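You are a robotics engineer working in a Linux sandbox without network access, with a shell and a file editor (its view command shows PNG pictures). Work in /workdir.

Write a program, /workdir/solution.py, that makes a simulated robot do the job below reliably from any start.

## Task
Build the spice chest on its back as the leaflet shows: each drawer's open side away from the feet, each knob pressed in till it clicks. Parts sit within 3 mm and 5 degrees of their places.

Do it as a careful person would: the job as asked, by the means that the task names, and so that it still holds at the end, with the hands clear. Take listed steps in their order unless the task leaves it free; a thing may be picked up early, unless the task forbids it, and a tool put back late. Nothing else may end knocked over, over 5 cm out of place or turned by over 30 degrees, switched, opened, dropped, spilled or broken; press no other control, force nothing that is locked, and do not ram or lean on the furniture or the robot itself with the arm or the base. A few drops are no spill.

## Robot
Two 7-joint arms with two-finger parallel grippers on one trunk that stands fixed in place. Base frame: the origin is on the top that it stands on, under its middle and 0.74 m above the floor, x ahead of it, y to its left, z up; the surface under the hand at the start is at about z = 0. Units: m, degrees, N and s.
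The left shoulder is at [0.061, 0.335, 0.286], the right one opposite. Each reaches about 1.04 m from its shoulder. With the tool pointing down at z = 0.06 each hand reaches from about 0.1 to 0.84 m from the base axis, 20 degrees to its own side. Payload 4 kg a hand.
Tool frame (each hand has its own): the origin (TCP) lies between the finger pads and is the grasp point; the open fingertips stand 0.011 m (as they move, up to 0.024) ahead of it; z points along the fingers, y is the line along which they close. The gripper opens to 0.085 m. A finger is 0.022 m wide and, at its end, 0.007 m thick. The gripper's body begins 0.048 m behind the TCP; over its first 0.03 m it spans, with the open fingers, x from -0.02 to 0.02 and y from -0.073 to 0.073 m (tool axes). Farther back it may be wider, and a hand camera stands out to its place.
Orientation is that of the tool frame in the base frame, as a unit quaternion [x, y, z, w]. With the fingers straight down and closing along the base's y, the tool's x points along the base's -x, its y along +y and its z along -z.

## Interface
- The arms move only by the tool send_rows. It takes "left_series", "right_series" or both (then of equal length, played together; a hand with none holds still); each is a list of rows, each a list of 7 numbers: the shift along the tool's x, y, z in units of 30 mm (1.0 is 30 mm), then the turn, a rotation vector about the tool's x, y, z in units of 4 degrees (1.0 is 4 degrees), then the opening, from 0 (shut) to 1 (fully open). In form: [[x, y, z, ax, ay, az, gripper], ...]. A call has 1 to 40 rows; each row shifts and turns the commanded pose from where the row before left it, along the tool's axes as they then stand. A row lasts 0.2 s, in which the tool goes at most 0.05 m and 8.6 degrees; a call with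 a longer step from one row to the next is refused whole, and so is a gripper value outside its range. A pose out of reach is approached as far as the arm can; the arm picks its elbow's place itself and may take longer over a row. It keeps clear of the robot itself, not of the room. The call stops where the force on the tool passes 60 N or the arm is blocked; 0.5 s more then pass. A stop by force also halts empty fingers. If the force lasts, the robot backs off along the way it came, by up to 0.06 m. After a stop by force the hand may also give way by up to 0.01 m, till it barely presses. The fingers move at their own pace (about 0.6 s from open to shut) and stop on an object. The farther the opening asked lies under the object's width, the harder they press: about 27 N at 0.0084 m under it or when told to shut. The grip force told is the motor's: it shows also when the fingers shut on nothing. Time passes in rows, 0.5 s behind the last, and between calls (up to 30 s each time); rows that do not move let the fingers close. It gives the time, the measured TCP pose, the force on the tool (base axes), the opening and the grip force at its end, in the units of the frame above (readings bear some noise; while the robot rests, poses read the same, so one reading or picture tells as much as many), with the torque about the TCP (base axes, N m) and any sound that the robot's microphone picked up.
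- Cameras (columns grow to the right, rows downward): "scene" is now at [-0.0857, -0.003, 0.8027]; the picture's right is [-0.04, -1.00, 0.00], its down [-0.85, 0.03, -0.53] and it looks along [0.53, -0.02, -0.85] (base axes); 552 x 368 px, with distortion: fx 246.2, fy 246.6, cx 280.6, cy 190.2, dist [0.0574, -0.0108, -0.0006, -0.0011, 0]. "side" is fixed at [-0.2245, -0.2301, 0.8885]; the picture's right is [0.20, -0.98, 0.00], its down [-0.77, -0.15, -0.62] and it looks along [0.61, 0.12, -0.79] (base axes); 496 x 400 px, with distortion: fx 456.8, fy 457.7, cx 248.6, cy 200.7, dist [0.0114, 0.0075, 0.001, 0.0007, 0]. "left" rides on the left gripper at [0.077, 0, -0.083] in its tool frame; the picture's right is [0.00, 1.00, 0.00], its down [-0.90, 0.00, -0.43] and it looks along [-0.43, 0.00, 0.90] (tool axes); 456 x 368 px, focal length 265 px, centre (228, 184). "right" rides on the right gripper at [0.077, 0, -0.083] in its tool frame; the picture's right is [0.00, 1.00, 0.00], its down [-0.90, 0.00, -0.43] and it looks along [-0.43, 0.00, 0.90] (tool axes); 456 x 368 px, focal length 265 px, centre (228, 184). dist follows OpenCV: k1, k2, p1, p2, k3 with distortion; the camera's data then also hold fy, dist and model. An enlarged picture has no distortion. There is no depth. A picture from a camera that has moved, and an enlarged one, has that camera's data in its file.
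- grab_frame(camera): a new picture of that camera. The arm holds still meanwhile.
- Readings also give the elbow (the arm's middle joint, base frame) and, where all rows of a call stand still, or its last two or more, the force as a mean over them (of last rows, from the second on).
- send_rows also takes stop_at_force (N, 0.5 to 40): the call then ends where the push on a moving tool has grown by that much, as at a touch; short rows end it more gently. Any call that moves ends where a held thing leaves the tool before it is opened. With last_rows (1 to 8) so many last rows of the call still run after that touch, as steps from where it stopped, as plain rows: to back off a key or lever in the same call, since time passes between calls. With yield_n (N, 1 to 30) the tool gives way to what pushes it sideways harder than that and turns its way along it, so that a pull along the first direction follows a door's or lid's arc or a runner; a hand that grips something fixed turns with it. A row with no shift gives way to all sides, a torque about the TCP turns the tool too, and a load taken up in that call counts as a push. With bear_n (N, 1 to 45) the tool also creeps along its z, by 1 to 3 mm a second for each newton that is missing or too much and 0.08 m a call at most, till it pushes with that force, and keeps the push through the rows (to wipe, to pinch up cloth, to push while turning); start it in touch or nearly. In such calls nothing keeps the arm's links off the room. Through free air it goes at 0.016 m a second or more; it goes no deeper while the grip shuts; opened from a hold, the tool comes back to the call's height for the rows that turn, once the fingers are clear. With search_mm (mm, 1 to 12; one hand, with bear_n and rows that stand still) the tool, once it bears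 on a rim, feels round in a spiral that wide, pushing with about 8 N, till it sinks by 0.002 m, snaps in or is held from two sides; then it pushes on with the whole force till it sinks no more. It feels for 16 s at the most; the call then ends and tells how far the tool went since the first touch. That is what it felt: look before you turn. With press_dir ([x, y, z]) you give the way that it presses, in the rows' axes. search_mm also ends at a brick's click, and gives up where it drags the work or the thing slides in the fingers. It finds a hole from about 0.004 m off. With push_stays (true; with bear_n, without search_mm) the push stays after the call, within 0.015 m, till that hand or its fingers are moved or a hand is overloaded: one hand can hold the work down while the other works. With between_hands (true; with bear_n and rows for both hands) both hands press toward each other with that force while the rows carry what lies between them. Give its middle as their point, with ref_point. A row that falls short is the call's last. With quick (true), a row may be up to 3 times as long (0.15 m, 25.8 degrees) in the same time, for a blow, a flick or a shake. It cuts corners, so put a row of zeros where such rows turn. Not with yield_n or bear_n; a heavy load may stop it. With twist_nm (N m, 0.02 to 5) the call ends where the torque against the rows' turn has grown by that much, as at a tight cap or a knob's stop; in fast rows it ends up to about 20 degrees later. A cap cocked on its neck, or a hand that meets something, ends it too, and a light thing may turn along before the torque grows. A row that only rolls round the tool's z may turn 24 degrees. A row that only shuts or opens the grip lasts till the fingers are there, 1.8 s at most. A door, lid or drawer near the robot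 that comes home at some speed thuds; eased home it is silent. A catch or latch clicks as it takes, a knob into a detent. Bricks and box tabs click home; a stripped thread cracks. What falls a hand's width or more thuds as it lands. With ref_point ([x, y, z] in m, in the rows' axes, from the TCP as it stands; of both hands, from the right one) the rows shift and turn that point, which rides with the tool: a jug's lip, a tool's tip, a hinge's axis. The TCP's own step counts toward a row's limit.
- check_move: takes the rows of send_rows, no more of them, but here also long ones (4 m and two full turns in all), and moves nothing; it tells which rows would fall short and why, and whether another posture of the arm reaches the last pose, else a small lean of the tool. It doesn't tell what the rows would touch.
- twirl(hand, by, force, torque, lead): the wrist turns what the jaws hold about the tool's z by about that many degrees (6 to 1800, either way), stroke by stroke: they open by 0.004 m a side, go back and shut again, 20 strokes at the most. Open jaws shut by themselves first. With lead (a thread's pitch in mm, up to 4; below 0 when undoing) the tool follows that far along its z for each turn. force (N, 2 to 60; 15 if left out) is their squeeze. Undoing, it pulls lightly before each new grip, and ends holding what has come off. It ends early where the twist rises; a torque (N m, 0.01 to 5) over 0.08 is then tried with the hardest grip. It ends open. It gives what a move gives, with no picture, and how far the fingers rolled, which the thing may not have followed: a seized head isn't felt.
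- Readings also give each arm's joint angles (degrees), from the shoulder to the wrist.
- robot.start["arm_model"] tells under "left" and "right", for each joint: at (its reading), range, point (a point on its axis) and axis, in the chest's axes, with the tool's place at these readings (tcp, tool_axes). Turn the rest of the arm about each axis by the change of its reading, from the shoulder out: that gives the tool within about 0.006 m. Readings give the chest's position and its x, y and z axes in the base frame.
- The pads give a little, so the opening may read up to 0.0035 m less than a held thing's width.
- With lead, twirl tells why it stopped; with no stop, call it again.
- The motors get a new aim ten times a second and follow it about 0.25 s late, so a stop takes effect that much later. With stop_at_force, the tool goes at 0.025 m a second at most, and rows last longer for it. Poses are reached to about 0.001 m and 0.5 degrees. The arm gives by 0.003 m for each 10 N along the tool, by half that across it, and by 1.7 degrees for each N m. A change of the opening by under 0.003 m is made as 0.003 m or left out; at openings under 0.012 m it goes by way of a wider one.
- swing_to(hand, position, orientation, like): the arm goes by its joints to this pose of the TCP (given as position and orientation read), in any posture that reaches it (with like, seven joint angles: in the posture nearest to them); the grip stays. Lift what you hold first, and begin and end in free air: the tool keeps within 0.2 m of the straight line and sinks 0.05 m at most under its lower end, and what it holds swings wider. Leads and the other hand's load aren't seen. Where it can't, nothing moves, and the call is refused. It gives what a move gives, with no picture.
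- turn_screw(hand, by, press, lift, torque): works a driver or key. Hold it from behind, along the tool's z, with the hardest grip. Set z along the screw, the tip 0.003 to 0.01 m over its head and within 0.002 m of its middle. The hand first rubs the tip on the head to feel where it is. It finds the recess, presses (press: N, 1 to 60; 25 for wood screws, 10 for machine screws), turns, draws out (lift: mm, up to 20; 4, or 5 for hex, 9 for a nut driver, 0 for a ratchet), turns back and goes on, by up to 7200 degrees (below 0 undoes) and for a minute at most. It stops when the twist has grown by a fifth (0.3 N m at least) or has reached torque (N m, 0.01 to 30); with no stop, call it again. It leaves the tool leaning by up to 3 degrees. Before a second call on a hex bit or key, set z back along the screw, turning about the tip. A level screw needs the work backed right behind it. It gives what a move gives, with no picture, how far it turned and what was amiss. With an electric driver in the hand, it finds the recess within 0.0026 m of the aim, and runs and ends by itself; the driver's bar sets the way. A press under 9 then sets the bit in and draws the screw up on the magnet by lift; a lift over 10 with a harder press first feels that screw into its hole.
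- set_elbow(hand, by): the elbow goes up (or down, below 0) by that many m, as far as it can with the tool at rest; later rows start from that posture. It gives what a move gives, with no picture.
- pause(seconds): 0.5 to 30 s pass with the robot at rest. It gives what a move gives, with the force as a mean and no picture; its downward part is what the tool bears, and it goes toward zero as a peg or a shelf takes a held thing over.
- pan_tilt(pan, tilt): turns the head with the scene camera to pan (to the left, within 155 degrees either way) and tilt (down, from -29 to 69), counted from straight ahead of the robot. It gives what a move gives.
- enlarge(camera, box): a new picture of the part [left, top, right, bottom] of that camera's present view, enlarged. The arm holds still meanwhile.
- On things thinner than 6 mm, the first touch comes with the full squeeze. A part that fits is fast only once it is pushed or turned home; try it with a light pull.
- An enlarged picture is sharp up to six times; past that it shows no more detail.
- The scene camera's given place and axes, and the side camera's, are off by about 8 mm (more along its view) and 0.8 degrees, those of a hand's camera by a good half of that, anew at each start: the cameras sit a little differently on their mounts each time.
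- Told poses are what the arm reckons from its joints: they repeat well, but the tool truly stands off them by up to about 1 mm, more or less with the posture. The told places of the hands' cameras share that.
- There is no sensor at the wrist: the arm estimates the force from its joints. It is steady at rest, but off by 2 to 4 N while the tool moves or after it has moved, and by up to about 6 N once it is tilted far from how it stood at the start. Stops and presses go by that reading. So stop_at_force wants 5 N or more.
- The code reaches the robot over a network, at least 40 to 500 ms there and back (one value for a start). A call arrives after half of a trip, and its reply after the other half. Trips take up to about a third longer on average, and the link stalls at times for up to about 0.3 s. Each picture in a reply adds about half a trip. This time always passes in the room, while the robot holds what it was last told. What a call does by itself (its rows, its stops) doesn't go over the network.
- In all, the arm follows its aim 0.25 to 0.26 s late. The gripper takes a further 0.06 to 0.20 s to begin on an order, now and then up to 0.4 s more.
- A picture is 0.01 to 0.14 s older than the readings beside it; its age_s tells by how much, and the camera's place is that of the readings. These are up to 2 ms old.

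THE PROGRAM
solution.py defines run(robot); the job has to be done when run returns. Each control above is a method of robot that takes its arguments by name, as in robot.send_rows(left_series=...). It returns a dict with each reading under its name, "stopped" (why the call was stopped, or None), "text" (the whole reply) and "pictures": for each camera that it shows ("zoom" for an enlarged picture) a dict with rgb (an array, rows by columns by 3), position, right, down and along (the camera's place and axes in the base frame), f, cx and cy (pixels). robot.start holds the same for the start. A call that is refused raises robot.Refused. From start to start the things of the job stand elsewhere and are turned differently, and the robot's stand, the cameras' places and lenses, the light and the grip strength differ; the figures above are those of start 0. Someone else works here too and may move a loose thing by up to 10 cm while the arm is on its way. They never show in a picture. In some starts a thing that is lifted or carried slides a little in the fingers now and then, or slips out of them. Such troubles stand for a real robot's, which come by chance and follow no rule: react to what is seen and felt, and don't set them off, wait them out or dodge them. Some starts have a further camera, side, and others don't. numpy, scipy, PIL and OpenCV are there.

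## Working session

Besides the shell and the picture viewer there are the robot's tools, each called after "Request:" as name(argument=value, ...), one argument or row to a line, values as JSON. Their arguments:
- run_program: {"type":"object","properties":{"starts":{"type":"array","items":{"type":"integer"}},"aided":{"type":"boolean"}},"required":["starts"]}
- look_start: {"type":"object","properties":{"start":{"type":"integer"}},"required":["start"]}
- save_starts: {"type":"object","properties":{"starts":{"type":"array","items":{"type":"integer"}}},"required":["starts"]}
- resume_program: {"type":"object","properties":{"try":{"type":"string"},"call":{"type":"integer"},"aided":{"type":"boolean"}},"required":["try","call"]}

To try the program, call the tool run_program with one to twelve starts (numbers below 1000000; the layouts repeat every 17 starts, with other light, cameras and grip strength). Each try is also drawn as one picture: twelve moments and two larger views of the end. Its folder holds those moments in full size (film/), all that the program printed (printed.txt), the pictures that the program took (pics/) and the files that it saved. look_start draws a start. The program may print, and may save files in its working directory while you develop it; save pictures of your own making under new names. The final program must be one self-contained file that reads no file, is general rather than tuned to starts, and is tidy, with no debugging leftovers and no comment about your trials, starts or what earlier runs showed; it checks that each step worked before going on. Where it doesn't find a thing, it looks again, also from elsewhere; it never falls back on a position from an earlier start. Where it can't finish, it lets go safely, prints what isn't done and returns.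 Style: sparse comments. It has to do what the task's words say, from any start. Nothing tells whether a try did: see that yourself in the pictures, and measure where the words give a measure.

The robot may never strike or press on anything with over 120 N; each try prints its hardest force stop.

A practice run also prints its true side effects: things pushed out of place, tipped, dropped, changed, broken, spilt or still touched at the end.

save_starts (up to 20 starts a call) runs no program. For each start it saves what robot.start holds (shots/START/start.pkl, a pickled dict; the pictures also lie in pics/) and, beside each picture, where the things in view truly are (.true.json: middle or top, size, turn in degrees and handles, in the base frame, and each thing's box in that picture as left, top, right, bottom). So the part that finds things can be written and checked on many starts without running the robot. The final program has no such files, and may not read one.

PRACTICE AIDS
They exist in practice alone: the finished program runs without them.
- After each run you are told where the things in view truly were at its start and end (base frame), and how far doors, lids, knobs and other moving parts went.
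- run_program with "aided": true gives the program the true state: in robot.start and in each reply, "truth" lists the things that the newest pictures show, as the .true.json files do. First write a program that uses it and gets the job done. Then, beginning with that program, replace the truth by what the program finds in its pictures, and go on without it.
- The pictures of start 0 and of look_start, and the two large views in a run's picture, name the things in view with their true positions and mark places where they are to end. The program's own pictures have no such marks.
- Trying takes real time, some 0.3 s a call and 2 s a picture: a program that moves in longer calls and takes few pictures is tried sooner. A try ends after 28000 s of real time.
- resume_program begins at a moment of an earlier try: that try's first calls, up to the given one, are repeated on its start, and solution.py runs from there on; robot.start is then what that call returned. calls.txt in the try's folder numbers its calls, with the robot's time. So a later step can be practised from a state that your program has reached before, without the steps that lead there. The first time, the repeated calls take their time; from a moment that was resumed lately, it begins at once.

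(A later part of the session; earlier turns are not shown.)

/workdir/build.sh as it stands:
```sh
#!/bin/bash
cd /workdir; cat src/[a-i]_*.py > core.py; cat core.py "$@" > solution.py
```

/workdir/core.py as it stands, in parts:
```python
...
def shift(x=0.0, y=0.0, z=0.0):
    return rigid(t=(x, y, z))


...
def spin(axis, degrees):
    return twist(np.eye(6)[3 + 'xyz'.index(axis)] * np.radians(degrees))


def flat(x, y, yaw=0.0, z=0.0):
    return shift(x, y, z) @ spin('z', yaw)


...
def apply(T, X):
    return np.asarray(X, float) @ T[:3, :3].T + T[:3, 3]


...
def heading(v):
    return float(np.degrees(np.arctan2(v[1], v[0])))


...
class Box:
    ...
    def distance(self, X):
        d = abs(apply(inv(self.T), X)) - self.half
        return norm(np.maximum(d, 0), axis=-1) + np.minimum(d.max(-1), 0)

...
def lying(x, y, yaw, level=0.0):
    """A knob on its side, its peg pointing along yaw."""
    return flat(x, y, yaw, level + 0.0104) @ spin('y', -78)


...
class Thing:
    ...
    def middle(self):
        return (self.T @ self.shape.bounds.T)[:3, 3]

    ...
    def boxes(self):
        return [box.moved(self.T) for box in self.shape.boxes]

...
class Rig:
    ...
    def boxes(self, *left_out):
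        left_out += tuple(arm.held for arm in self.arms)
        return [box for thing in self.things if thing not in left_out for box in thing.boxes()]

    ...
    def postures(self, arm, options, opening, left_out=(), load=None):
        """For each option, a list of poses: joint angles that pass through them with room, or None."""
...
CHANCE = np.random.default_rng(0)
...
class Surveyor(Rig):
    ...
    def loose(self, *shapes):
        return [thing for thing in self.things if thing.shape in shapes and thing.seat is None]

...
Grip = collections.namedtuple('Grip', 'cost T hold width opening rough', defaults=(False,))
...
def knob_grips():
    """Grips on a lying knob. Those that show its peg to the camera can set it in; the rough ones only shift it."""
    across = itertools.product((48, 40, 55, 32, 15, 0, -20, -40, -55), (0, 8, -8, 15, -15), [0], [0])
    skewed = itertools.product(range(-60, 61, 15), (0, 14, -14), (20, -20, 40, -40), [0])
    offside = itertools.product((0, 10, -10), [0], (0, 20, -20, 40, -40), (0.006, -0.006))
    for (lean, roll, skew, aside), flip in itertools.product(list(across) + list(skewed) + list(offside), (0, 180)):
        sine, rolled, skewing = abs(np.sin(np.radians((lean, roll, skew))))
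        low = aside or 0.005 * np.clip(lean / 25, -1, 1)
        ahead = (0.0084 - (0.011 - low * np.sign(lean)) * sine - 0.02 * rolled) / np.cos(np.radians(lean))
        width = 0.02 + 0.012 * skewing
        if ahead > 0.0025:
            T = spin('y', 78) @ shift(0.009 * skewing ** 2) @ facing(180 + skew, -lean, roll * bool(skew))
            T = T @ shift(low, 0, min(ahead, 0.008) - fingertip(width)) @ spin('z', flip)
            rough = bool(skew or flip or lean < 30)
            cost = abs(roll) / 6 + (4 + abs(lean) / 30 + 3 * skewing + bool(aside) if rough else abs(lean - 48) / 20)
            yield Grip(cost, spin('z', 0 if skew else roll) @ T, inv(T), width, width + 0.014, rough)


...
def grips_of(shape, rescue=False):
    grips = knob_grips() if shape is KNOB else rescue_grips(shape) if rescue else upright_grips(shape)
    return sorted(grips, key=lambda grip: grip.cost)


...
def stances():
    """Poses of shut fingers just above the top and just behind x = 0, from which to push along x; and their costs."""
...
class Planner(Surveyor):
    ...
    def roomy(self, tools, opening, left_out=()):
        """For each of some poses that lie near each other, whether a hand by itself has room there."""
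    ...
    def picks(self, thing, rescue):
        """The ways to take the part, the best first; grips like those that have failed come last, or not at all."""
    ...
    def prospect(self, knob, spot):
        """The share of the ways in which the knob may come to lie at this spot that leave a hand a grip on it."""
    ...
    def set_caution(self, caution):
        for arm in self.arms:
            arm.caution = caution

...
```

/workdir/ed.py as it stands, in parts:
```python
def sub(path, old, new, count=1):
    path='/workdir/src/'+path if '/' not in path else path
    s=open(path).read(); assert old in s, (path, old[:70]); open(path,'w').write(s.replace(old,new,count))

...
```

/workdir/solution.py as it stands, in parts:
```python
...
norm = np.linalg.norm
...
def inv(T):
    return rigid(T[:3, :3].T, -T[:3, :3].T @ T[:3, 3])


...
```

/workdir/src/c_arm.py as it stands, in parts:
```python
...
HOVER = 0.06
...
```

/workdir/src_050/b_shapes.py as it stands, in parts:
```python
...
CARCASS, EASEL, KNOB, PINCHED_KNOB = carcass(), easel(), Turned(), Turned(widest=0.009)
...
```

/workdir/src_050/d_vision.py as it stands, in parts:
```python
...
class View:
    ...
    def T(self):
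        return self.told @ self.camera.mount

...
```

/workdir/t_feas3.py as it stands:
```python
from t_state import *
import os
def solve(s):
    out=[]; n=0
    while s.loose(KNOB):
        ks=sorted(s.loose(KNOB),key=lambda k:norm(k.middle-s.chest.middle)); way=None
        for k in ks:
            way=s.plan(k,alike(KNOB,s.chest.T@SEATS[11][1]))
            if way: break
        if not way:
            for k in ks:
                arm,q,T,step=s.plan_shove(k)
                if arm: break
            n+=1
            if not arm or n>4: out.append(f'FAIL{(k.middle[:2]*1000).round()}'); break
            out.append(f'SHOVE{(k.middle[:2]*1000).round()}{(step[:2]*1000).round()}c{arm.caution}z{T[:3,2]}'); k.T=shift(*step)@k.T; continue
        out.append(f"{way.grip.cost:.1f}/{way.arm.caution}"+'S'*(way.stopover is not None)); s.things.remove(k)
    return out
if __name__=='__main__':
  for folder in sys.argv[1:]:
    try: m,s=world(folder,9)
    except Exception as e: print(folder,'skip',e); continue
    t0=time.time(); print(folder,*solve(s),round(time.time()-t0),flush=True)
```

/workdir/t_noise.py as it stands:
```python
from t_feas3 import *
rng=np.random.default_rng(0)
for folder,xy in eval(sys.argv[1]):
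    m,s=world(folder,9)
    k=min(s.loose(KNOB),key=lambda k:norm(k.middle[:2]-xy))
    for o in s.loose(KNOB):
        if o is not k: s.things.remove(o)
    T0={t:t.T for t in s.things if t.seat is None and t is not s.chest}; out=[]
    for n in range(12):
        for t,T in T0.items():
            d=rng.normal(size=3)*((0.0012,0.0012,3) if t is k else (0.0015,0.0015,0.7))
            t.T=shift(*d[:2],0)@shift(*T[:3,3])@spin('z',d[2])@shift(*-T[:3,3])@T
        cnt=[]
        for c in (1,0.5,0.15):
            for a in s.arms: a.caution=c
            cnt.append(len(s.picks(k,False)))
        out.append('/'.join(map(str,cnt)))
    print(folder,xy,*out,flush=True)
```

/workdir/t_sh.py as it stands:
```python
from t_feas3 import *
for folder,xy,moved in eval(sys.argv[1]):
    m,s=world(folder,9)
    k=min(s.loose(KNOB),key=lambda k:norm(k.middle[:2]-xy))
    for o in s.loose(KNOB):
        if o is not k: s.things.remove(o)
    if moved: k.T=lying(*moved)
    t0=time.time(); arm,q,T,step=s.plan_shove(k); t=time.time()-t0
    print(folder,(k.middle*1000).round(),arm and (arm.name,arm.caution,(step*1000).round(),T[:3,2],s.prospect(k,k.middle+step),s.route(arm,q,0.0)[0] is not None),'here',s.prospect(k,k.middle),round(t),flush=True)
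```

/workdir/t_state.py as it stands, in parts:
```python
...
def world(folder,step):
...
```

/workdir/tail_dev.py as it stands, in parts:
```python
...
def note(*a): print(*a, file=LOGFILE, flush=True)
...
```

```bash
cd /workdir; export OPENBLAS_NUM_THREADS=1; cat > t_sh2.py <<'P'
from t_feas3 import *
import matplotlib_stub if False else None
P
cat > t_sh2.py <<'P'
from t_feas3 import *
m,s=world('039_start57',9)
k=min(s.loose(KNOB),key=lambda k:norm(k.middle[:2]-(0.135,0.339)))
for o in s.loose(KNOB):
    if o is not k: s.things.remove(o)
s.set_caution(0.4); knob=k; self=s
print((s.ground.reshape(-1,2)*1000).round().tolist())
X = np.vstack([apply(knob.T @ spin('z', turn), KNOB.PROFILE @ [(0, 0, 1), (1, 0, 0)]) for turn in range(0, 360, 45)])
lengths, inside = np.arange(0, 0.13, 0.005), lambda spot: cv2.pointPolygonTest(self.ground, spot[:2].tolist(), True)
poses, costs = stances(); stages = [(0, HOVER), (0, HOVER / 2), (0, 0), (0.5, 0), (1, 0), (1, HOVER)]
for yaw in range(0, 360, 15):
    frame = flat(*knob.middle[:2], yaw)
    steps, tools = np.outer(lengths, frame[:3, 0]), frame @ shift(apply(inv(frame), X)[:, 0].min()) @ poses
    room = np.min([box.distance(X + steps[:, None]) for box in self.boxes(knob)] + [norm((X + steps[:, None] - arm.base)[..., :2], axis=2) - 0.1 for arm in self.arms], axis=(0, 2))
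    free = np.minimum.accumulate(room) > min(room[0], 0.003) - 0.003
    ins = np.array([inside(knob.middle + step) > min(inside(knob.middle), 0) - 0.015 for step in steps])
    r=self.roomy(tools,0,(knob,)); n=max((free&ins).sum()-1,0)
    f=[sum(Q is not None for Q in s.postures(a,[[shift(*steps[min(n,6)]*sh)@T@shift(z=-b) for sh,b in stages] for T in tools[r]],0.0,(k,))) if r.any() else 0 for a in s.arms]
    print(yaw,'free',free.sum()*5,'inside',ins.sum()*5,'roomy',r.sum(),'feas',f,'prospect',s.prospect(k,k.middle+steps[n]),flush=True)
P
python3 t_sh2.py
```

```text
[[648.0, 244.0], [380.0, 343.0], [105.0, 375.0], [15.0, 375.0], [-100.0, -162.0], [15.0, -375.0], [105.0, -375.0], [509.0, -312.0], [640.0, -180.0], [640.0, -180.0]]
0 free 130 inside 130 roomy 0 feas [0, 0] prospect 0.75
15 free 130 inside 130 roomy 0 feas [0, 0] prospect 1.0
30 free 130 inside 80 roomy 0 feas [0, 0] prospect 1.0
45 free 130 inside 60 roomy 0 feas [0, 0] prospect 1.0
60 free 130 inside 55 roomy 0 feas [0, 0] prospect 1.0
75 free 130 inside 50 roomy 0 feas [0, 0] prospect 1.0
90 free 130 inside 50 roomy 0 feas [0, 0] prospect 1.0
105 free 130 inside 50 roomy 0 feas [0, 0] prospect 1.0
120 free 10 inside 60 roomy 0 feas [0, 0] prospect 0.25
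135 free 10 inside 75 roomy 0 feas [0, 0] prospect 0.25
150 free 5 inside 100 roomy 63 feas [32, 19] prospect 0.125
165 free 5 inside 130 roomy 118 feas [82, 38] prospect 0.125
180 free 5 inside 130 roomy 180 feas [136, 60] prospect 0.125
195 free 5 inside 130 roomy 211 feas [159, 53] prospect 0.125
210 free 5 inside 130 roomy 217 feas [168, 55] prospect 0.125
225 free 5 inside 130 roomy 229 feas [169, 39] prospect 0.125
240 free 5 inside 130 roomy 218 feas [148, 28] prospect 0.125
255 free 10 inside 130 roomy 204 feas [140, 25] prospect 0.125
270 free 130 inside 130 roomy 170 feas [85, 7] prospect 0.0
285 free 130 inside 130 roomy 141 feas [54, 5] prospect 0.0
300 free 130 inside 130 roomy 79 feas [19, 0] prospect 0.0
315 free 130 inside 130 roomy 12 feas [2, 0] prospect 0.0
330 free 130 inside 130 roomy 0 feas [0, 0] prospect 0.0
345 free 130 inside 130 roomy 0 feas [0, 0] prospect 0.0
```

View /workdir/runs/050_start500027/film.png

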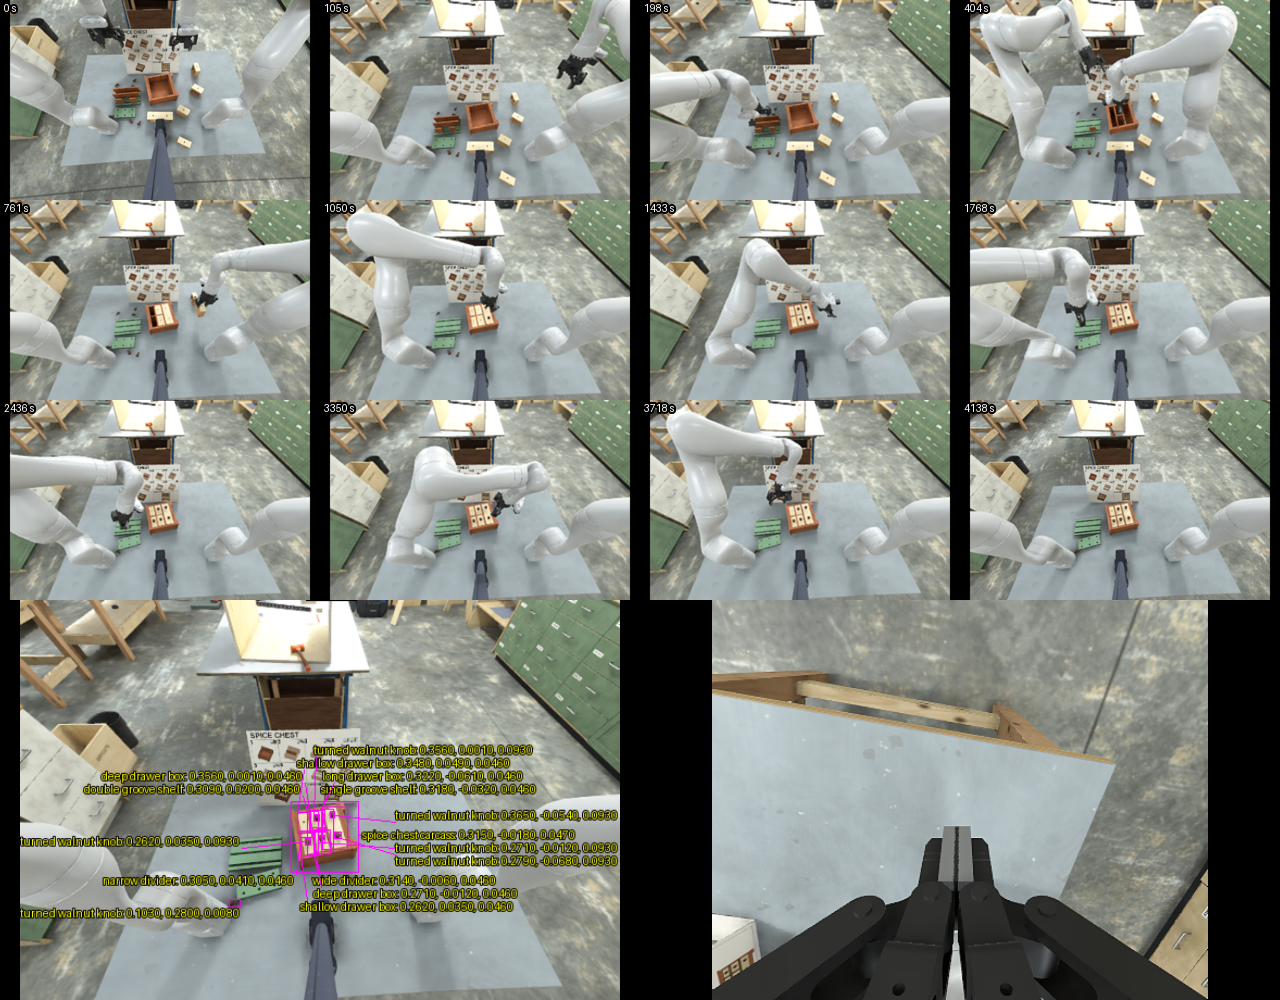

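```bash
cd /workdir; export OPENBLAS_NUM_THREADS=1; cat > /tmp/e.py <<'P'
from ed import *
sub('h_grip.py', """            room = np.min([box.distance(X + steps[:, None]) for box in self.boxes(knob)]
                          + [norm((X + steps[:, None] - arm.base)[..., :2], axis=2) - 0.1 for arm in self.arms], axis=(0, 2))
            free = np.minimum.accumulate(room) > min(room[0], 0.003) - 0.003
            free &= [inside(knob.middle + step) > min(inside(knob.middle), 0) - 0.015 for step in steps]
            gains = np.where(free, np.minimum(room, room[0] + 0.03) - room[0] - 0.12 * lengths, -1)
""", """            rooms = np.min([box.distance(X + steps[:, None]) for box in self.boxes(knob)]
                           + [norm((X + steps[:, None] - arm.base)[..., :2], axis=2) - 0.05 for arm in self.arms], axis=2)
            free = (np.minimum.accumulate(rooms, axis=1) > np.minimum(rooms[:, :1], 0.003) - 0.003).all(0)
            free &= [inside(knob.middle + step) > min(inside(knob.middle), 0) - 0.015 for step in steps]
            room = np.minimum(rooms[:-2].min(0), rooms[-2:].min(0) - 0.05)
            gains = np.where(free, np.minimum(room, room[0] + 0.03) - room[0] - 0.12 * lengths, -1)
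""")
P
PYTHONPATH=. python3 /tmp/e.py; cat src/[a-i]_*.py > core.py
cat > t_noise2.py <<'P'
from t_feas3 import *
import core, inspect
src=inspect.getsource(core.knob_grips)
src=src.replace("skewed = itertools.product(range(-60, 61, 15), (0, 14, -14), (20, -20, 40, -40), [0])","skewed = list(itertools.product(range(-60, 61, 15), (0, 14, -14), (20, -20, 40, -40), [0]))+list(EXTRA)")
core.EXTRA=EXTRA=list(itertools.product((-68,-60,-52,-45,-37,37,45,52,60,68),(0,7,-7,14,-14,21,-21),(30,-30,40,-40,50,-50),[0]))
exec(src,core.__dict__); core.grips_of.cache_clear(); print(len(grips_of(KNOB)))
import collections
G=grips_of(KNOB)
def par(g):
    return tuple(np.round(g.T[:3,2],2))
rng=np.random.default_rng(0); C=collections.Counter()
for folder,xy in eval(sys.argv[1]):
    m,s=world(folder,9)
    k=min(s.loose(KNOB),key=lambda k:norm(k.middle[:2]-xy))
    for o in s.loose(KNOB):
        if o is not k: s.things.remove(o)
    T0={t:t.T for t in s.things if t.seat is None and t is not s.chest}; out=[]
    for n in range(12):
        for t,T in T0.items():
            d=rng.normal(size=3)*((0.0012,0.0012,3) if t is k else (0.0015,0.0015,0.7))
            t.T=shift(*d[:2],0)@shift(*T[:3,3])@spin('z',d[2])@shift(*-T[:3,3])@T
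        cnt=[]
        for c in (1,0.5,0.15):
            s.set_caution(c); P=s.picks(k,False); cnt.append(len(P))
        for _,w in P:
            T=lying(0,0,0)@w.grip.T; y=T[:3,1]*np.sign(T[1,1])
            C[(round(np.degrees(np.arccos(-T[2,2]))),round(heading(y)-90),round(np.degrees(np.arcsin(y[2]))),round(heading(T[:3,2])))]+=1
        out.append('/'.join(map(str,cnt)))
    print(folder,xy,*out,flush=True); print(C.most_common(14)); C.clear()
P
(python3 t_noise2.py "[('039_start57',(0.135,0.339))]" > /tmp/a.txt 2>&1 &); python3 t_noise2.py "[('049_start500015',(0.158,-0.16))]"; sleep 15; cat /tmp/a.txt; python3 t_sh.py "[('039_start57',(0.135,0.339),0),('049_start500015',(0.158,-0.16),0)]"
```

```text
354
049_start500015 (0.158, -0.16) 0/0/0 0/0/0 0/0/0 0/0/0 0/0/0 0/0/0 0/0/0 0/0/0 0/0/0 0/0/0 0/0/0 0/0/0
[]
354
039_start57 (0.135, 0.339) 2/23/31 0/14/23 0/2/5 1/15/23 0/5/7 1/20/33 0/14/22 0/11/22 0/2/7 0/1/6 0/7/9 0/1/5
[((45, -40, 0, -40), 24), ((60, -40, 0, -40), 18), ((38, -50, -7, -59), 18), ((45, -50, 0, -50), 16), ((38, -40, -7, -49), 14), ((38, -30, -7, -39), 12), ((38, -50, 7, -41), 12), ((60, -50, 0, -50), 12), ((52, -50, 0, -50), 11), ((37, -50, 0, -50), 7), ((48, 0, 0, 0), 6), ((55, 0, 0, 0), 6), ((37, -40, 0, -40), 6), ((60, -30, 0, -30), 6)]
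039_start57 [133. 340.   8.] ('left', 0.4, array([ 7., -7.,  0.]), array([ 0.25, -0.75, -0.61]), np.float64(0.25), True) here 0.125 4
049_start500015 [ 158. -158.    9.] ('left', 1.0, array([ -0., -65.,   0.]), array([ 0.26, -0.  , -0.97]), np.float64(1.0), True) here 0.375 6
```

```bash
cd /workdir; export OPENBLAS_NUM_THREADS=1; cat > /tmp/e.py <<'P'
from ed import *
sub('h_grip.py', """    skewed = itertools.product(range(-60, 61, 15), (0, 14, -14), (20, -20, 40, -40), [0])
    offside = itertools.product((0, 10, -10), [0], (0, 20, -20, 40, -40), (0.006, -0.006))
    for (lean, roll, skew, aside), flip in itertools.product(list(across) + list(skewed) + list(offside), (0, 180)):
""", """    skewed = itertools.product(range(-60, 61, 15), (0, 14, -14), (20, -20, 40, -40), [0])
    slanted = itertools.product((37, -37, 52, -52), (0, 7, -7), (30, -30, 40, -40, 50, -50), [0])
    offside = itertools.product((0, 10, -10), [0], (0, 20, -20, 40, -40), (0.006, -0.006))
    for (lean, roll, skew, aside), flip in itertools.product([*across, *skewed, *slanted, *offside], (0, 180)):
""")
sub('h_grip.py', """            yield Grip(cost, spin('z', 0 if skew else roll) @ T, inv(T), width, width + 0.014, rough)
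""", """            yield Grip(cost + (abs(skew) > 40), spin('z', 0 if skew else roll) @ T, inv(T), width, width + 0.014, rough)
""")
P
PYTHONPATH=. python3 /tmp/e.py; cat src/[a-i]_*.py > core.py; python3 -c "
from core import *
print(len(grips_of(KNOB)))"
(python3 t_noise.py "[('039_start57',(0.135,0.339)),('039_start57',(0.135,0.339))]" > /tmp/a.txt 2>&1; python3 t_feas3.py $(tail -7 /tmp/lay.txt) >> /tmp/a.txt 2>&1 ) & python3 t_feas3.py $(head -10 /tmp/lay.txt); wait; cat /tmp/a.txt
```

```text
282
049_start500021 5.0/1.0S 4.0/1.0S 0.8/1.0 4.0/1.0S 4.0/1.0S 4.7/1.0S 17
049_start500022 5.3/1.0S 6.0/1.0S 0.3/1.0 0.0/1.0 0.4/1.0 0.0/1.0 13
049_start500023 4.7/1.0S 4.0/1.0S 0.8/1.0 5.3/1.0S 4.7/1.0S 6.4/1.0S 18
039_start54 8.3/1.0S 5.3/1.0S 4.0/1.0S 0.0/1.0 0.0/1.0 0.3/1.0 15
041_start72 6.5/0.5S 4.0/1.0S 0.0/1.0 0.0/1.0 0.0/1.0 0.0/1.0 18
039_start56 6.5/1.0S 0.8/1.0 4.7/1.0S 2.1/1.0 0.4/1.0 11
039_start57 0.0/1.0 0.4/1.0 0.3/1.0 6.5/1.0S 0.0/1.0 9.7/0.5S 17
039_start58 4.0/1.0S 4.0/1.0S 0.0/1.0 6.0/1.0S 6.9/1.0S 0.0/1.0 15
039_start59 5.3/1.0S 5.5/1.0S 0.8/1.0 0.0/1.0 6.7/1.0S 0.0/1.0 13
041_start77 4.0/1.0S 0.4/1.0 6.9/1.0S 0.8/1.0 4.0/1.0S 0.4/1.0 12
039_start57 (0.135, 0.339) 1/16/22 0/10/16 0/1/3 1/10/18 0/4/4 1/13/24 0/10/15 0/7/15 0/1/4 0/1/4 0/4/5 0/0/4
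039_start57 (0.135, 0.339) 0/4/7 0/0/2 1/12/20 0/6/10 0/8/10 1/14/20 0/2/7 0/4/6 1/10/15 1/10/15 2/23/28 1/8/13
049_start500014 5.0/1.0S 6.4/1.0S 6.9/1.0S 0.3/1.0 0.4/1.0 6.4/1.0S 18
049_start500015 0.8/1.0 6.9/0.15S 0.0/1.0 0.8/1.0 2.1/1.0 SHOVE[ 158. -158.][ -0. -65.]c1.0z[ 0.26 -0.   -0.97] 5.3/1.0S 44
049_start500016 0.4/1.0 6.0/1.0S 4.0/1.0S 4.0/1.0S 0.0/1.0 0.0/1.0 13
049_start500017 5.9/1.0S 5.9/0.5S 4.0/1.0S 2.1/1.0 6.4/1.0S 0.0/1.0 18
049_start500018 7.2/1.0S 6.9/1.0S 4.0/1.0S 2.1/1.0 0.0/1.0 4.7/1.0S 15
049_start500019 4.0/1.0S 5.3/1.0S 0.8/1.0 5.3/1.0S 5.3/1.0S 0.4/1.0 17
049_start500020 5.5/1.0S 4.0/1.0S 0.8/1.0 6.9/1.0S 0.8/1.0 4.7/1.0S 17
```

```bash
cd /workdir; grep -n "step 9" runs/049_start500019/log.txt; echo "049_start500019 9" > dev_resume; cat > dev_hook.py <<'P'
def _picks(self, thing, rescue, _old=Planner.picks):
    P = _old(self, thing, rescue)
    if thing.shape is KNOB and not thing.relaid and not thing.failures:
        Q = [p for p in P if abs(p[1].grip.width - 0.02919) < 1e-4]
        note('forced', len(Q))
        return sorted(Q, key=lambda p: p[0] + 1.5 * CHANCE.random()) or P
    return P
Planner.picks = _picks
P
./build.sh tail_dev.py
```

```text
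168:[370 780s] step 9
```

Request:
resume_program(
  try="049_start500019",
  call=370,
)

```text
start 500019: the program ran to its end; ended at 1403 s after 313 calls; force stops 0; side effects: none; picture: runs/051_start500019/film.png
truly, at the start (base frame, m): spice chest carcass middle [0.293, 0.227, 0.047], turned -90.0 degrees; single groove shelf middle [0.315, 0.507, 0.046], turned -90.0 degrees; double groove shelf middle [0.357, 0.507, 0.046], turned -90.0 degrees; wide divider middle [0.273, 0.552, 0.046], turned -90.0 degrees; narrow divider middle [0.273, 0.462, 0.046], turned -90.0 degrees; long drawer box middle [0.16, -0.058, 0.04], turned -101.0 degrees; deep drawer box middle [0.343, 0.02, 0.04], turned 113.0 degrees; deep drawer box middle [0.313, -0.089, 0.04], turned 40.0 degrees; shallow drawer box middle [0.468, 0.238, 0.04], turned -159.0 degrees; shallow drawer box middle [0.5, -0.129, 0.04], turned 148.0 degrees; turned walnut knob middle [0.133, 0.417, 0.008], turned 39.0 degrees; turned walnut knob middle [0.493, 0.327, 0.008], turned 17.0 degrees; turned walnut knob middle [0.198, 0.369, 0.008], turned 41.0 degrees; turned walnut knob middle [0.428, 0.444, 0.008], turned -12.0 degrees; turned walnut knob middle [0.193, 0.424, 0.008], turned 168.0 degrees; turned walnut knob middle [0.14, 0.16, 0.008], turned 83.0 degrees
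truly, at the end (base frame, m): spice chest carcass middle [0.294, 0.226, 0.047], turned -90.0 degrees; single groove shelf middle [0.281, 0.226, 0.046], turned -90.0 degrees; double groove shelf middle [0.332, 0.226, 0.046], turned -90.0 degrees; wide divider middle [0.306, 0.226, 0.046], turned 0.0 degrees; narrow divider middle [0.354, 0.226, 0.046], turned 0.0 degrees; long drawer box middle [0.251, 0.226, 0.046], turned -90.0 degrees; deep drawer box middle [0.307, 0.27, 0.046], turned -90.0 degrees; deep drawer box middle [0.306, 0.183, 0.046], turned -90.0 degrees; shallow drawer box middle [0.355, 0.269, 0.046], turned -90.0 degrees; shallow drawer box middle [0.355, 0.182, 0.046], turned -90.0 degrees; turned walnut knob middle [0.355, 0.182, 0.093], turned -46.0 degrees; turned walnut knob middle [0.306, 0.183, 0.093], turned -46.0 degrees; turned walnut knob middle [0.251, 0.27, 0.093], turned -30.0 degrees; turned walnut knob middle [0.355, 0.269, 0.093], turned -30.0 degrees; turned walnut knob middle [0.307, 0.27, 0.093], turned -15.0 degrees; turned walnut knob middle [0.251, 0.183, 0.093], turned -46.0 degrees
clock 1403.3 calls 683 pictures 30 MB 144
```

```bash
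cd /workdir; grep -E "forced|plan|grip |sight|set down|TROUBLE" runs/051_start500019/log.txt | cut -c1-120 | head -40; rm dev_hook.py
```

```text
forced 7
[370 780s] plan knob left 8.5315 1.0 stopover 
[374 788s] sight 0.9956 0.0 [-0.39 -0.05  0.34 -0.09 -0.71  0.94]
[377 793s] grip 0.0248 0.0292 [-0.37  0.02  0.15 -0.03 -0.09 -0.05]
[384 810s] set down [-0.02 -1.18 -0.94] [-1.6 -0.8  1.6]
[386 813s] plan knob right 0.4 1.0  
[397 842s] sight 1.0 0.0 [-0.48 -1.34 -1.28 -2.27  0.72 -0.48]
[400 848s] grip 0.0191 0.02 [ 0.08 -0.35  0.34 -0.06  0.05  0.1 ]
forced 5
[425 884s] plan knob left 9.6981 1.0 stopover 
[438 922s] sight 0.9738 0.0 [-1.02  0.88 -0.42 -0.51  0.08 -1.11]
[441 927s] grip 0.0252 0.0292 [-0.05 -0.47  0.32  0.03 -0.3  -0.05]
[446 939s] set down [ 0.19 -0.82 -1.54] [-2.8  0.9  2.4]
[448 942s] plan knob left 0.0 1.0  
[454 955s] sight 0.9697 0.0 [-0.13  1.62 -0.45  0.77  0.86 -0.  ]
[457 960s] grip 0.0191 0.02 [-0.43  0.04  0.05 -0.13  0.04 -0.25]
forced 0
[476 992s] plan knob left 5.3333 1.0 stopover 
[482 1007s] sight 0.975 0.0056 [-0.15 -0.75 -0.76  0.32 -0.02  0.93]
[485 1012s] grip 0.0191 0.02 [-0.51  0.79  0.35 -0.11 -0.24 -0.09]
[493 1031s] set down [ 0.29 -0.47 -0.25] [-1.3  1.6  5.3]
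[495 1034s] plan knob right 0.4 1.0  
[507 1065s] sight 1.0 0.0 [-0.31 -0.36 -1.56  2.29  0.83  0.56]
[511 1071s] grip 0.0191 0.02 [ 0.56  0.73 -0.53  0.07 -0.04 -0.08]
forced 7
[534 1105s] plan knob left 8.5315 1.0 stopover 
[546 1141s] sight 0.9731 0.0 [-0.63 -0.6  -0.63  2.48 -1.86 -0.44]
[549 1146s] grip 0.0252 0.0292 [ 0.18 -0.37  0.63  0.08  0.    0.3 ]
[557 1168s] set down [ 0.99  0.46 -1.24] [-2.1  0.   2.6]
[559 1170s] plan knob left 0.4 1.0  
[565 1182s] sight 1.0 0.0 [-0.49  1.51 -0.85  0.1   0.52  0.09]
[568 1188s] grip 0.0191 0.02 [ 0.09 -0.08 -0.22 -0.08 -0.12  0.12]
forced 11
[587 1218s] plan knob left 8.5315 1.0 stopover 
[593 1232s] sight 1.0 0.0 [-0.57 -1.18  0.14 -3.02 -1.62 -0.64]
[596 1237s] grip 0.0248 0.0292 [ 0.21 -0.29  0.09  0.05 -0.02 -0.09]
[604 1258s] set down [-0.98 -1.58 -0.84] [-2.7 -0.6  4.4]
[606 1260s] plan knob left 0.4 1.0  
[612 1272s] sight 1.0 0.0 [ 0.1   1.83 -3.96  1.38  0.72  0.35]
[615 1278s] grip 0.0191 0.02 [-0.26 -0.33  0.21  0.14 -0.04  0.09]
```

Request:
run_program(
  starts=[500027,500025,500044,500049],
)

```text
start 500027: the program ran to its end; ended at 2017 s after 926 calls; force stops 0; side effects: none; picture: runs/052_start500027/film.png
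truly, at the start (base frame, m): spice chest carcass middle [0.315, -0.019, 0.047], turned 9.0 degrees; single groove shelf middle [0.27, 0.228, 0.046], turned -87.0 degrees; double groove shelf middle [0.312, 0.23, 0.046], turned -87.0 degrees; wide divider middle [0.226, 0.271, 0.046], turned -87.0 degrees; narrow divider middle [0.23, 0.181, 0.046], turned -87.0 degrees; long drawer box middle [0.101, -0.001, 0.04], turned 86.0 degrees; deep drawer box middle [0.285, -0.277, 0.04], turned 51.0 degrees; deep drawer box middle [0.132, -0.158, 0.04], turned -125.0 degrees; shallow drawer box middle [-0.066, -0.137, 0.04], turned 62.0 degrees; shallow drawer box middle [0.468, -0.301, 0.04], turned 8.0 degrees; turned walnut knob middle [0.422, 0.186, 0.008], turned -84.0 degrees; turned walnut knob middle [0.093, 0.203, 0.008], turned -7.0 degrees; turned walnut knob middle [0.135, 0.339, 0.008], turned 38.0 degrees; turned walnut knob middle [0.385, 0.324, 0.008], turned 71.0 degrees; turned walnut knob middle [0.078, 0.144, 0.008], turned -73.0 degrees; turned walnut knob middle [0.368, 0.194, 0.008], turned -147.0 degrees
truly, at the end (base frame, m): spice chest carcass middle [0.314, -0.019, 0.047], turned 9.0 degrees; single groove shelf middle [0.316, -0.033, 0.046], turned 9.0 degrees; double groove shelf middle [0.308, 0.019, 0.046], turned 9.0 degrees; wide divider middle [0.312, -0.007, 0.046], turned -81.0 degrees; narrow divider middle [0.304, 0.041, 0.046], turned 99.0 degrees; long drawer box middle [0.321, -0.062, 0.046], turned 9.0 degrees; deep drawer box middle [0.354, 0.001, 0.046], turned 9.0 degrees; deep drawer box middle [0.269, -0.013, 0.046], turned 9.0 degrees; shallow drawer box middle [0.261, 0.034, 0.046], turned 9.0 degrees; shallow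 drawer box middle [0.347, 0.048, 0.046], turned 9.0 degrees; turned walnut knob middle [0.364, -0.055, 0.093], turned 24.0 degrees; turned walnut knob middle [0.261, 0.034, 0.093], turned -66.0 degrees; turned walnut knob middle [0.347, 0.048, 0.093], turned 114.0 degrees; turned walnut knob middle [0.354, 0.001, 0.093], turned 82.0 degrees; turned walnut knob middle [0.269, -0.013, 0.093], turned -66.0 degrees; turned walnut knob middle [0.278, -0.069, 0.093], turned -82.0 degrees
Setback: a deep drawer slipped out of the left hand
Setback: a shallow drawer slipped out of the right hand
Setback: a shallow drawer slipped out of the left hand
Setback: a shallow drawer slipped out of the left hand
Setback: a knob slipped out of the left hand
Setback: the left arm finds no way
Setback: the left arm fell short
clock 2017.2 calls 926 pictures 160 MB 267

start 500025: the program ran to its end; ended at 1279 s after 604 calls; force stops 0; side effects: none; picture: runs/052_start500025/film.png
truly, at the start (base frame, m): spice chest carcass middle [0.296, 0.23, 0.047], turned -90.0 degrees; single groove shelf middle [0.321, 0.496, 0.046], turned -92.0 degrees; double groove shelf middle [0.363, 0.494, 0.046], turned -92.0 degrees; wide divider middle [0.281, 0.543, 0.046], turned -92.0 degrees; narrow divider middle [0.277, 0.453, 0.046], turned -92.0 degrees; long drawer box middle [0.135, 0.012, 0.04], turned -72.0 degrees; deep drawer box middle [0.296, 0.003, 0.04], turned -23.0 degrees; deep drawer box middle [0.51, 0.035, 0.04], turned 14.0 degrees; shallow drawer box middle [0.444, 0.18, 0.04], turned -111.0 degrees; shallow drawer box middle [0.522, -0.121, 0.04], turned 31.0 degrees; turned walnut knob middle [0.187, 0.632, 0.008], turned -50.0 degrees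; turned walnut knob middle [0.436, 0.445, 0.008], turned 98.0 degrees; turned walnut knob middle [0.176, 0.312, 0.008], turned -45.0 degrees; turned walnut knob middle [0.094, 0.397, 0.008], turned -158.0 degrees; turned walnut knob middle [0.124, 0.511, 0.008], turned 171.0 degrees; turned walnut knob middle [0.121, 0.593, 0.008], turned 121.0 degrees
truly, at the end (base frame, m): spice chest carcass middle [0.296, 0.23, 0.047], turned -90.0 degrees; single groove shelf middle [0.282, 0.23, 0.046], turned -90.0 degrees; double groove shelf middle [0.334, 0.23, 0.046], turned -90.0 degrees; wide divider middle [0.308, 0.23, 0.046], turned 0.0 degrees; narrow divider middle [0.356, 0.23, 0.046], turned 0.0 degrees; long drawer box middle [0.253, 0.23, 0.046], turned -90.0 degrees; deep drawer box middle [0.309, 0.274, 0.046], turned -90.0 degrees; deep drawer box middle [0.309, 0.186, 0.046], turned -90.0 degrees; shallow drawer box middle [0.357, 0.274, 0.046], turned -90.0 degrees; shallow drawer box middle [0.356, 0.186, 0.046], turned -90.0 degrees; turned walnut knob middle [0.357, 0.274, 0.093], turned -30.0 degrees; turned walnut knob middle [0.309, 0.274, 0.093], turned -45.0 degrees; turned walnut knob middle [0.253, 0.274, 0.093], turned -33.0 degrees; turned walnut knob middle [0.252, 0.187, 0.093], turned -45.0 degrees; turned walnut knob middle [0.309, 0.186, 0.093], turned -43.0 degrees; turned walnut knob middle [0.356, 0.186, 0.093], turned -45.0 degrees
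clock 1278.9 calls 604 pictures 115 MB 212

start 500044: the program ran to its end; ended at 1490 s after 695 calls; force stops 0; side effects: none; picture: runs/052_start500044/film.png
truly, at the start (base frame, m): spice chest carcass middle [0.315, -0.019, 0.047], turned 9.0 degrees; single groove shelf middle [0.27, 0.228, 0.046], turned -87.0 degrees; double groove shelf middle [0.312, 0.23, 0.046], turned -87.0 degrees; wide divider middle [0.226, 0.271, 0.046], turned -87.0 degrees; narrow divider middle [0.23, 0.181, 0.046], turned -87.0 degrees; long drawer box middle [0.101, -0.001, 0.04], turned 86.0 degrees; deep drawer box middle [0.285, -0.277, 0.04], turned 51.0 degrees; deep drawer box middle [0.132, -0.158, 0.04], turned -125.0 degrees; shallow drawer box middle [-0.066, -0.137, 0.04], turned 62.0 degrees; shallow drawer box middle [0.468, -0.301, 0.04], turned 8.0 degrees; turned walnut knob middle [0.423, 0.186, 0.008], turned -84.0 degrees; turned walnut knob middle [0.093, 0.203, 0.008], turned -7.0 degrees; turned walnut knob middle [0.135, 0.339, 0.008], turned 38.0 degrees; turned walnut knob middle [0.385, 0.324, 0.008], turned 71.0 degrees; turned walnut knob middle [0.078, 0.144, 0.008], turned -73.0 degrees; turned walnut knob middle [0.368, 0.194, 0.008], turned -147.0 degrees
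truly, at the end (base frame, m): spice chest carcass middle [0.315, -0.019, 0.047], turned 9.0 degrees; single groove shelf middle [0.318, -0.032, 0.046], turned 9.0 degrees; double groove shelf middle [0.309, 0.019, 0.046], turned 9.0 degrees; wide divider middle [0.313, -0.006, 0.046], turned -81.0 degrees; narrow divider middle [0.305, 0.04, 0.046], turned 99.0 degrees; long drawer box middle [0.322, -0.062, 0.046], turned 9.0 degrees; deep drawer box middle [0.356, 0.0, 0.046], turned 9.0 degrees; deep drawer box middle [0.271, -0.014, 0.046], turned 9.0 degrees; shallow drawer box middle [0.262, 0.034, 0.046], turned 9.0 degrees; shallow drawer box middle [0.349, 0.048, 0.046], turned 9.0 degrees; turned walnut knob middle [0.365, -0.055, 0.093], turned 24.0 degrees; turned walnut knob middle [0.262, 0.034, 0.093], turned 39.0 degrees; turned walnut knob middle [0.349, 0.048, 0.093], turned -142.0 degrees; turned walnut knob middle [0.356, 0.0, 0.093], turned -66.0 degrees; turned walnut knob middle [0.271, -0.014, 0.093], turned -81.0 degrees; turned walnut knob middle [0.28, -0.069, 0.093], turned -81.0 degrees
Setback: a deep drawer is not where it was
Setback: the left arm fell short
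Setback: the left arm fell short
clock 1490.1 calls 695 pictures 124 MB 218

start 500049: the program ran to its end; ended at 1434 s after 687 calls; force stops 0; side effects: none; picture: runs/052_start500049/film.png
truly, at the start (base frame, m): spice chest carcass middle [0.474, -0.12, 0.047], turned -90.0 degrees; single groove shelf middle [0.241, -0.026, 0.046], turned 3.0 degrees; double groove shelf middle [0.239, 0.016, 0.046], turned 3.0 degrees; wide divider middle [0.199, -0.07, 0.046], turned 3.0 degrees; narrow divider middle [0.289, -0.065, 0.046], turned 3.0 degrees; long drawer box middle [0.667, -0.269, 0.04], turned -107.0 degrees; deep drawer box middle [0.793, -0.153, 0.04], turned -63.0 degrees; deep drawer box middle [0.685, -0.101, 0.04], turned -31.0 degrees; shallow drawer box middle [0.72, 0.037, 0.04], turned 83.0 degrees; shallow drawer box middle [0.866, 0.053, 0.04], turned -104.0 degrees; turned walnut knob middle [0.281, -0.205, 0.008], turned -164.0 degrees; turned walnut knob middle [0.407, 0.079, 0.008], turned -161.0 degrees; turned walnut knob middle [0.558, 0.091, 0.008], turned -32.0 degrees; turned walnut knob middle [0.158, -0.16, 0.008], turned 26.0 degrees; turned walnut knob middle [0.204, -0.24, 0.008], turned -81.0 degrees; turned walnut knob middle [0.182, 0.08, 0.008], turned -1.0 degrees
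truly, at the end (base frame, m): spice chest carcass middle [0.474, -0.12, 0.047], turned -90.0 degrees; single groove shelf middle [0.46, -0.12, 0.046], turned -90.0 degrees; double groove shelf middle [0.512, -0.12, 0.046], turned 90.0 degrees; wide divider middle [0.486, -0.12, 0.046], turned 180.0 degrees; narrow divider middle [0.535, -0.12, 0.046], turned 180.0 degrees; long drawer box middle [0.431, -0.12, 0.046], turned -90.0 degrees; deep drawer box middle [0.486, -0.163, 0.046], turned -90.0 degrees; deep drawer box middle [0.487, -0.076, 0.046], turned -90.0 degrees; shallow drawer box middle [0.535, -0.077, 0.046], turned -90.0 degrees; shallow drawer box middle [0.534, -0.164, 0.046], turned -90.0 degrees; turned walnut knob middle [0.43, -0.163, 0.093], turned 75.0 degrees; turned walnut knob middle [0.431, -0.076, 0.093], turned -136.0 degrees; turned walnut knob middle [0.487, -0.076, 0.093], turned -121.0 degrees; turned walnut knob middle [0.534, -0.164, 0.093], turned -45.0 degrees; turned walnut knob middle [0.486, -0.163, 0.093], turned 30.0 degrees; turned walnut knob middle [0.535, -0.077, 0.093], turned 37.0 degrees
clock 1434.3 calls 687 pictures 133 MB 232
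```

```bash
cd /workdir; ./br.sh 052_start500027 052_start500044 052_start500049 | grep -v "home\|block" | cut -c1-210
```

```text
== 052_start500027
167/2 down -4.6689 [2.5 0.8 3.3]
168/2 down -5.1689 [ 2.2 -1.4 10.8]
263/5 hold 1 0.8543 [ 2.57  0.41 -6.04  0.14 -0.69 -0.26] 0.42
  call 290 send_rows heard: thud stopped in row 8 (left hand): the held thing left the tool
290/6 TROUBLE a deep drawer slipped out of the left hand
313/6 review [ 0.28 -0.28  0.16] deep drawer
313/6 seek deep drawer ([305.0, -366.0, 21.0], -38, 89) 0.8242 0.0002 4.9219
313/6 plan deep drawer right 5.2016 1.0  meeting
330/6 plan deep drawer left 2.0 1.0 stopover 
382/7 route left NONE [ 48.  26.   0.  99.   0.  54. -58.] [133.  35.   0.  94.  32.  63.  58.] [ 0.35 -0.    0.17] [0.06]
383/7 route left NONE [ 48.  22.   0.  94.   0.  64. -57.] [133.  35.   0.  94.  32.  63.  58.] [ 0.35 -0.    0.23] [0.16]
385/7 route left NONE [ 47.  32. -48.  95.  26.  65.  78.] [133.  35.   0.  94.  32.  63.  58.] [ 0.15 -0.1   0.21] [0.06]
386/7 route left NONE [ 47.  32. -48.  95.  26.  65.  78.] [ 142.   44.    0.   91.   40.   70. -136.] [ 0.15 -0.1   0.21] [0.06]
387/7 route left NONE [ 47.  32. -48.  95.  26.  65.  78.] [ 142.   44.    0.   91.   40.   70. -136.] [ 0.15 -0.1   0.21] [0.06]
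388/7 route left NONE [ 47.  32. -48.  95.  26.  65.  78.] [ 142.   44.    0.   91.   40.   70. -136.] [ 0.15 -0.1   0.21] [0.06]
389/7 route left NONE [ 47.  32. -48.  95.  26.  65.  78.] [133.  29.   0. 105.  38.  52.  64.] [ 0.15 -0.1   0.21] [0.06]
390/7 route left NONE [ 47.  32. -48.  95.  26.  65.  78.] [133.  29.   0. 105.  38.  52.  64.] [ 0.15 -0.1   0.21] [0.06]
391/7 route left NONE [ 47.  32. -48.  95.  26.  65.  78.] [133.  29.   0. 105.  38.  52.  64.] [ 0.15 -0.1   0.21] [0.06]
395/7 plan shallow drawer right 0.0 1.0 stopover 
415/7 TROUBLE a shallow drawer slipped out of the right hand
434/7 review [-0.07 -0.14  0.12] shallow drawer
434/7 seek shallow drawer ([-22.0, -161.0, 17.0], -117, 89) 0.8476 0.0 5.0
434/7 plan shallow drawer left 5.2657 1.0 stopover 
451/7 TROUBLE a shallow drawer slipped out of the left hand
471/7 review [-0.02 -0.16  0.14] shallow drawer
471/7 seek shallow drawer ([12.0, -179.0, 19.0], -118, 89) 0.8357 0.0 5.0
471/7 plan shallow drawer right 5.5988 1.0  meeting
495/7 plan shallow drawer left 0.0 1.0 stopover 
  call 535 send_rows heard: thud stopped in row 4 (left hand): the held thing left the tool
535/7 TROUBLE a shallow drawer slipped out of the left hand
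552/7 review [ 0.19 -0.09  0.16] shallow drawer
552/7 seek shallow drawer ([154.0, -162.0, 40.0], -139, 90) 0.7916 0.0 5.0
552/7 plan shallow drawer left 4.5665 1.0  meeting
562/7 plan shallow drawer right 0.0 1.0 stopover 
710/11 swept left [0.14 0.18] [123.  45. -64. 132.  38.  96. 158.] [141.  59. -35. 134.  52.  71. 151.] left hand out of reach, approached as far as the arm can: r
718/11 route left NONE [130.  61. -42. 142.  60.  75. 144.] [57. 36.  0. 79. -2. 88. -5.] [0.06 0.15 0.07] [-0.02]
721/11 swept left [ 0.01 52.79] [ 65.  14. -42. 140.  27.  72. 138.] [57. 36.  0. 79. -2. 88. -5.] left hand out of reach, approached as far as the arm can: row 6 
  call 752 send_rows heard: thud stopped in row 9 (left hand): the held thing left the tool
752/12 TROUBLE a knob slipped out of the left hand
768/12 review [0.4  0.26 0.14] knob
770/12 seek knob ([366.0, 258.0, 10.0], -48, 76) 0.9806
799/13 plan knob left 6.5261 1.0 stopover 
799/13 route left NONE [ 39.  27. -13.  99.   7.  55.   6.] [159.  46.  35. 131.  -2.  48.  35.] [0.35 0.   0.17] [0.04]
800/13 route left NONE [ 38.  23. -14.  93.   6.  65.   6.] [159.  46.  35. 131.  -2.  48.  35.] [0.35 0.   0.23] [0.1]
801/13 route left NONE [ 46.  57.  -8.  52.   6. 110.  -1.] [159.  46.  35. 131.  -2.  48.  35.] [ 0.36 -0.01  0.17] [0.04]
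802/13 TROUBLE the left arm finds no way
803/13 plan knob left 6.5261 1.0 stopover 
803/13 route left NONE [ 48.  54.  -4.  47.   3. 118.   2.] [ 159.   46.   35.  131.   -2.   48. -145.] [ 0.36 -0.01  0.23] [0.1]
804/13 route left NONE [ 48.  57.  -4.  52.   3. 110.   1.] [ 159.   46.   35.  131.   -2.   48. -145.] [ 0.36 -0.01  0.17] [0.04]
810/13 TROUBLE the left arm fell short
811/13 plan knob left 8.3284 1.0 stopover 
857/13 down 0.7888 [-0.4 -0.1  4.2]
869/14 plan knob left 9.6981 0.5 stopover 
last [920 2002s] thumb [ 0.33 -0.56  0.32] [-0.3 -0.7  3. ] snap
== 052_start500044
166/2 down -3.5077 [ 0.8 -0.4  2. ]
167/2 down -4.6077 [ 0.9 -0.1  1.1]
253/5 sight 0.2188 1.0 [-3.12  2.28 -0.01  0.02  0.02  4.98]
253/5 TROUBLE a deep drawer is not where it was
271/5 review [ 0.13 -0.16  0.04] deep drawer
326/7 route left NONE [ 48.  26.  -1.  99.   1.  54. -58.] [133.  35.   0.  94.  32.  63.  58.] [0.35 0.   0.17] [0.06]
327/7 route left NONE [ 48.  22.  -1.  93.   0.  65. -57.] [133.  35.   0.  94.  32.  63.  58.] [ 0.35 -0.    0.23] [0.16]
328/7 route left NONE [  72.   53.    8.   42.   -6.   86. -117.] [133.  35.   0.  94.  32.  63.  58.] [ 0.28 -0.28  0.21] [0.08]
329/7 route left NONE [  72.   53.    8.   42.   -6.   86. -118.] [ 142.   44.    0.   91.   40.   70. -136.] [ 0.28 -0.28  0.21] [0.08]
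330/7 route left NONE [  72.   53.    8.   42.   -6.   86. -118.] [ 142.   44.    0.   91.   40.   70. -136.] [ 0.28 -0.28  0.21] [0.08]
331/7 route left NONE [  72.   53.    8.   42.   -6.   86. -118.] [ 142.   44.    0.   91.   40.   70. -136.] [ 0.28 -0.28  0.21] [0.08]
332/7 route left NONE [  72.   53.    8.   42.   -6.   86. -118.] [133.  29.   0. 105.  38.  52.  64.] [ 0.28 -0.28  0.21] [0.08]
333/7 route left NONE [  72.   53.    8.   42.   -6.   86. -118.] [133.  29.   0. 105.  38.  52.  64.] [ 0.28 -0.28  0.21] [0.08]
334/7 route left NONE [  72.   53.    8.   42.   -6.   86. -118.] [133.  29.   0. 105.  38.  52.  64.] [ 0.28 -0.28  0.21] [0.08]
336/7 swept left [ 0.1  20.26] [ 70.  45. -11.  70. -12.  74. -80.] [ 80.  40.  -0.  84. -28.  71. -53.] left hand out of reach, approached as far as the arm can:
340/7 plan shallow drawer right 0.0 1.0 stopover 
503/11 route left NONE [132.  60. -39. 142.  60.  73. 143.] [60. 36.  0. 79.  2. 88.  5.] [0.06 0.15 0.07] [-0.01]
506/11 swept left [ 0.01 42.22] [ 65.  12. -35. 139.  27.  70. 138.] [60. 36. -0. 79.  2. 88.  5.] left hand out of reach, approached as far as the arm can: row 7 
554/13 plan knob left 6.5261 1.0 stopover 
554/13 route left NONE [44. 26. -6. 99.  4. 55.  8.] [157.  46.  35. 131.  -2.  49.  35.] [0.35 0.   0.17] [0.04]
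555/13 route left NONE [43. 22. -7. 93.  3. 65.  9.] [157.  46.  35. 131.  -2.  49.  35.] [ 0.36 -0.    0.23] [0.1]
556/13 route left NONE [ 49.  58.  -1.  50.   2. 112.   1.] [157.  46.  35. 131.  -2.  49.  35.] [ 0.37 -0.01  0.17] [0.04]
562/13 TROUBLE the left arm fell short
563/13 plan knob left 6.5261 1.0 stopover 
563/13 route left NONE [ 50.  54.   3.  46.   0. 118.   3.] [ 157.   46.   35.  131.   -2.   49. -145.] [ 0.37 -0.01  0.23] [0.1]
564/13 route left NONE [ 50.  58.   3.  50.   0. 111.   3.] [ 157.   46.   35.  131.   -2.   49. -145.] [ 0.37 -0.01  0.17] [0.04]
570/13 TROUBLE the left arm fell short
571/13 plan knob left 8.3284 1.0 stopover 
627/14 plan knob left 8.3284 0.5 stopover 
last [688 1473s] thumb [ 0.54  0.55 -1.2 ] [ 0.8 -2.9 20. ] snap
== 052_start500049
399/8 hold 2 0.6017 [-0.41  1.08 -0.52  0.48  0.17  0.02] 0.6017
436/9 down -1.2844 [-0.5  1.1  4.2]
445/10 plan knob left 6.9284 0.15 stopover 
466/10 sight 1.0 0.0 [  0.43   5.54  -3.58 -16.76   0.58  -3.59]
628/14 review [ 0.16 -0.23  0.01] knob
628/14 seek knob ([173.0, -226.0, 8.0], -39, 76) 0.9194
628/14 plan knob right 5.3333 1.0 stopover 
last [679 1412s] thumb [ 1.32 -0.6  -0.31] [-3.8  5.5 17. ] snap
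```

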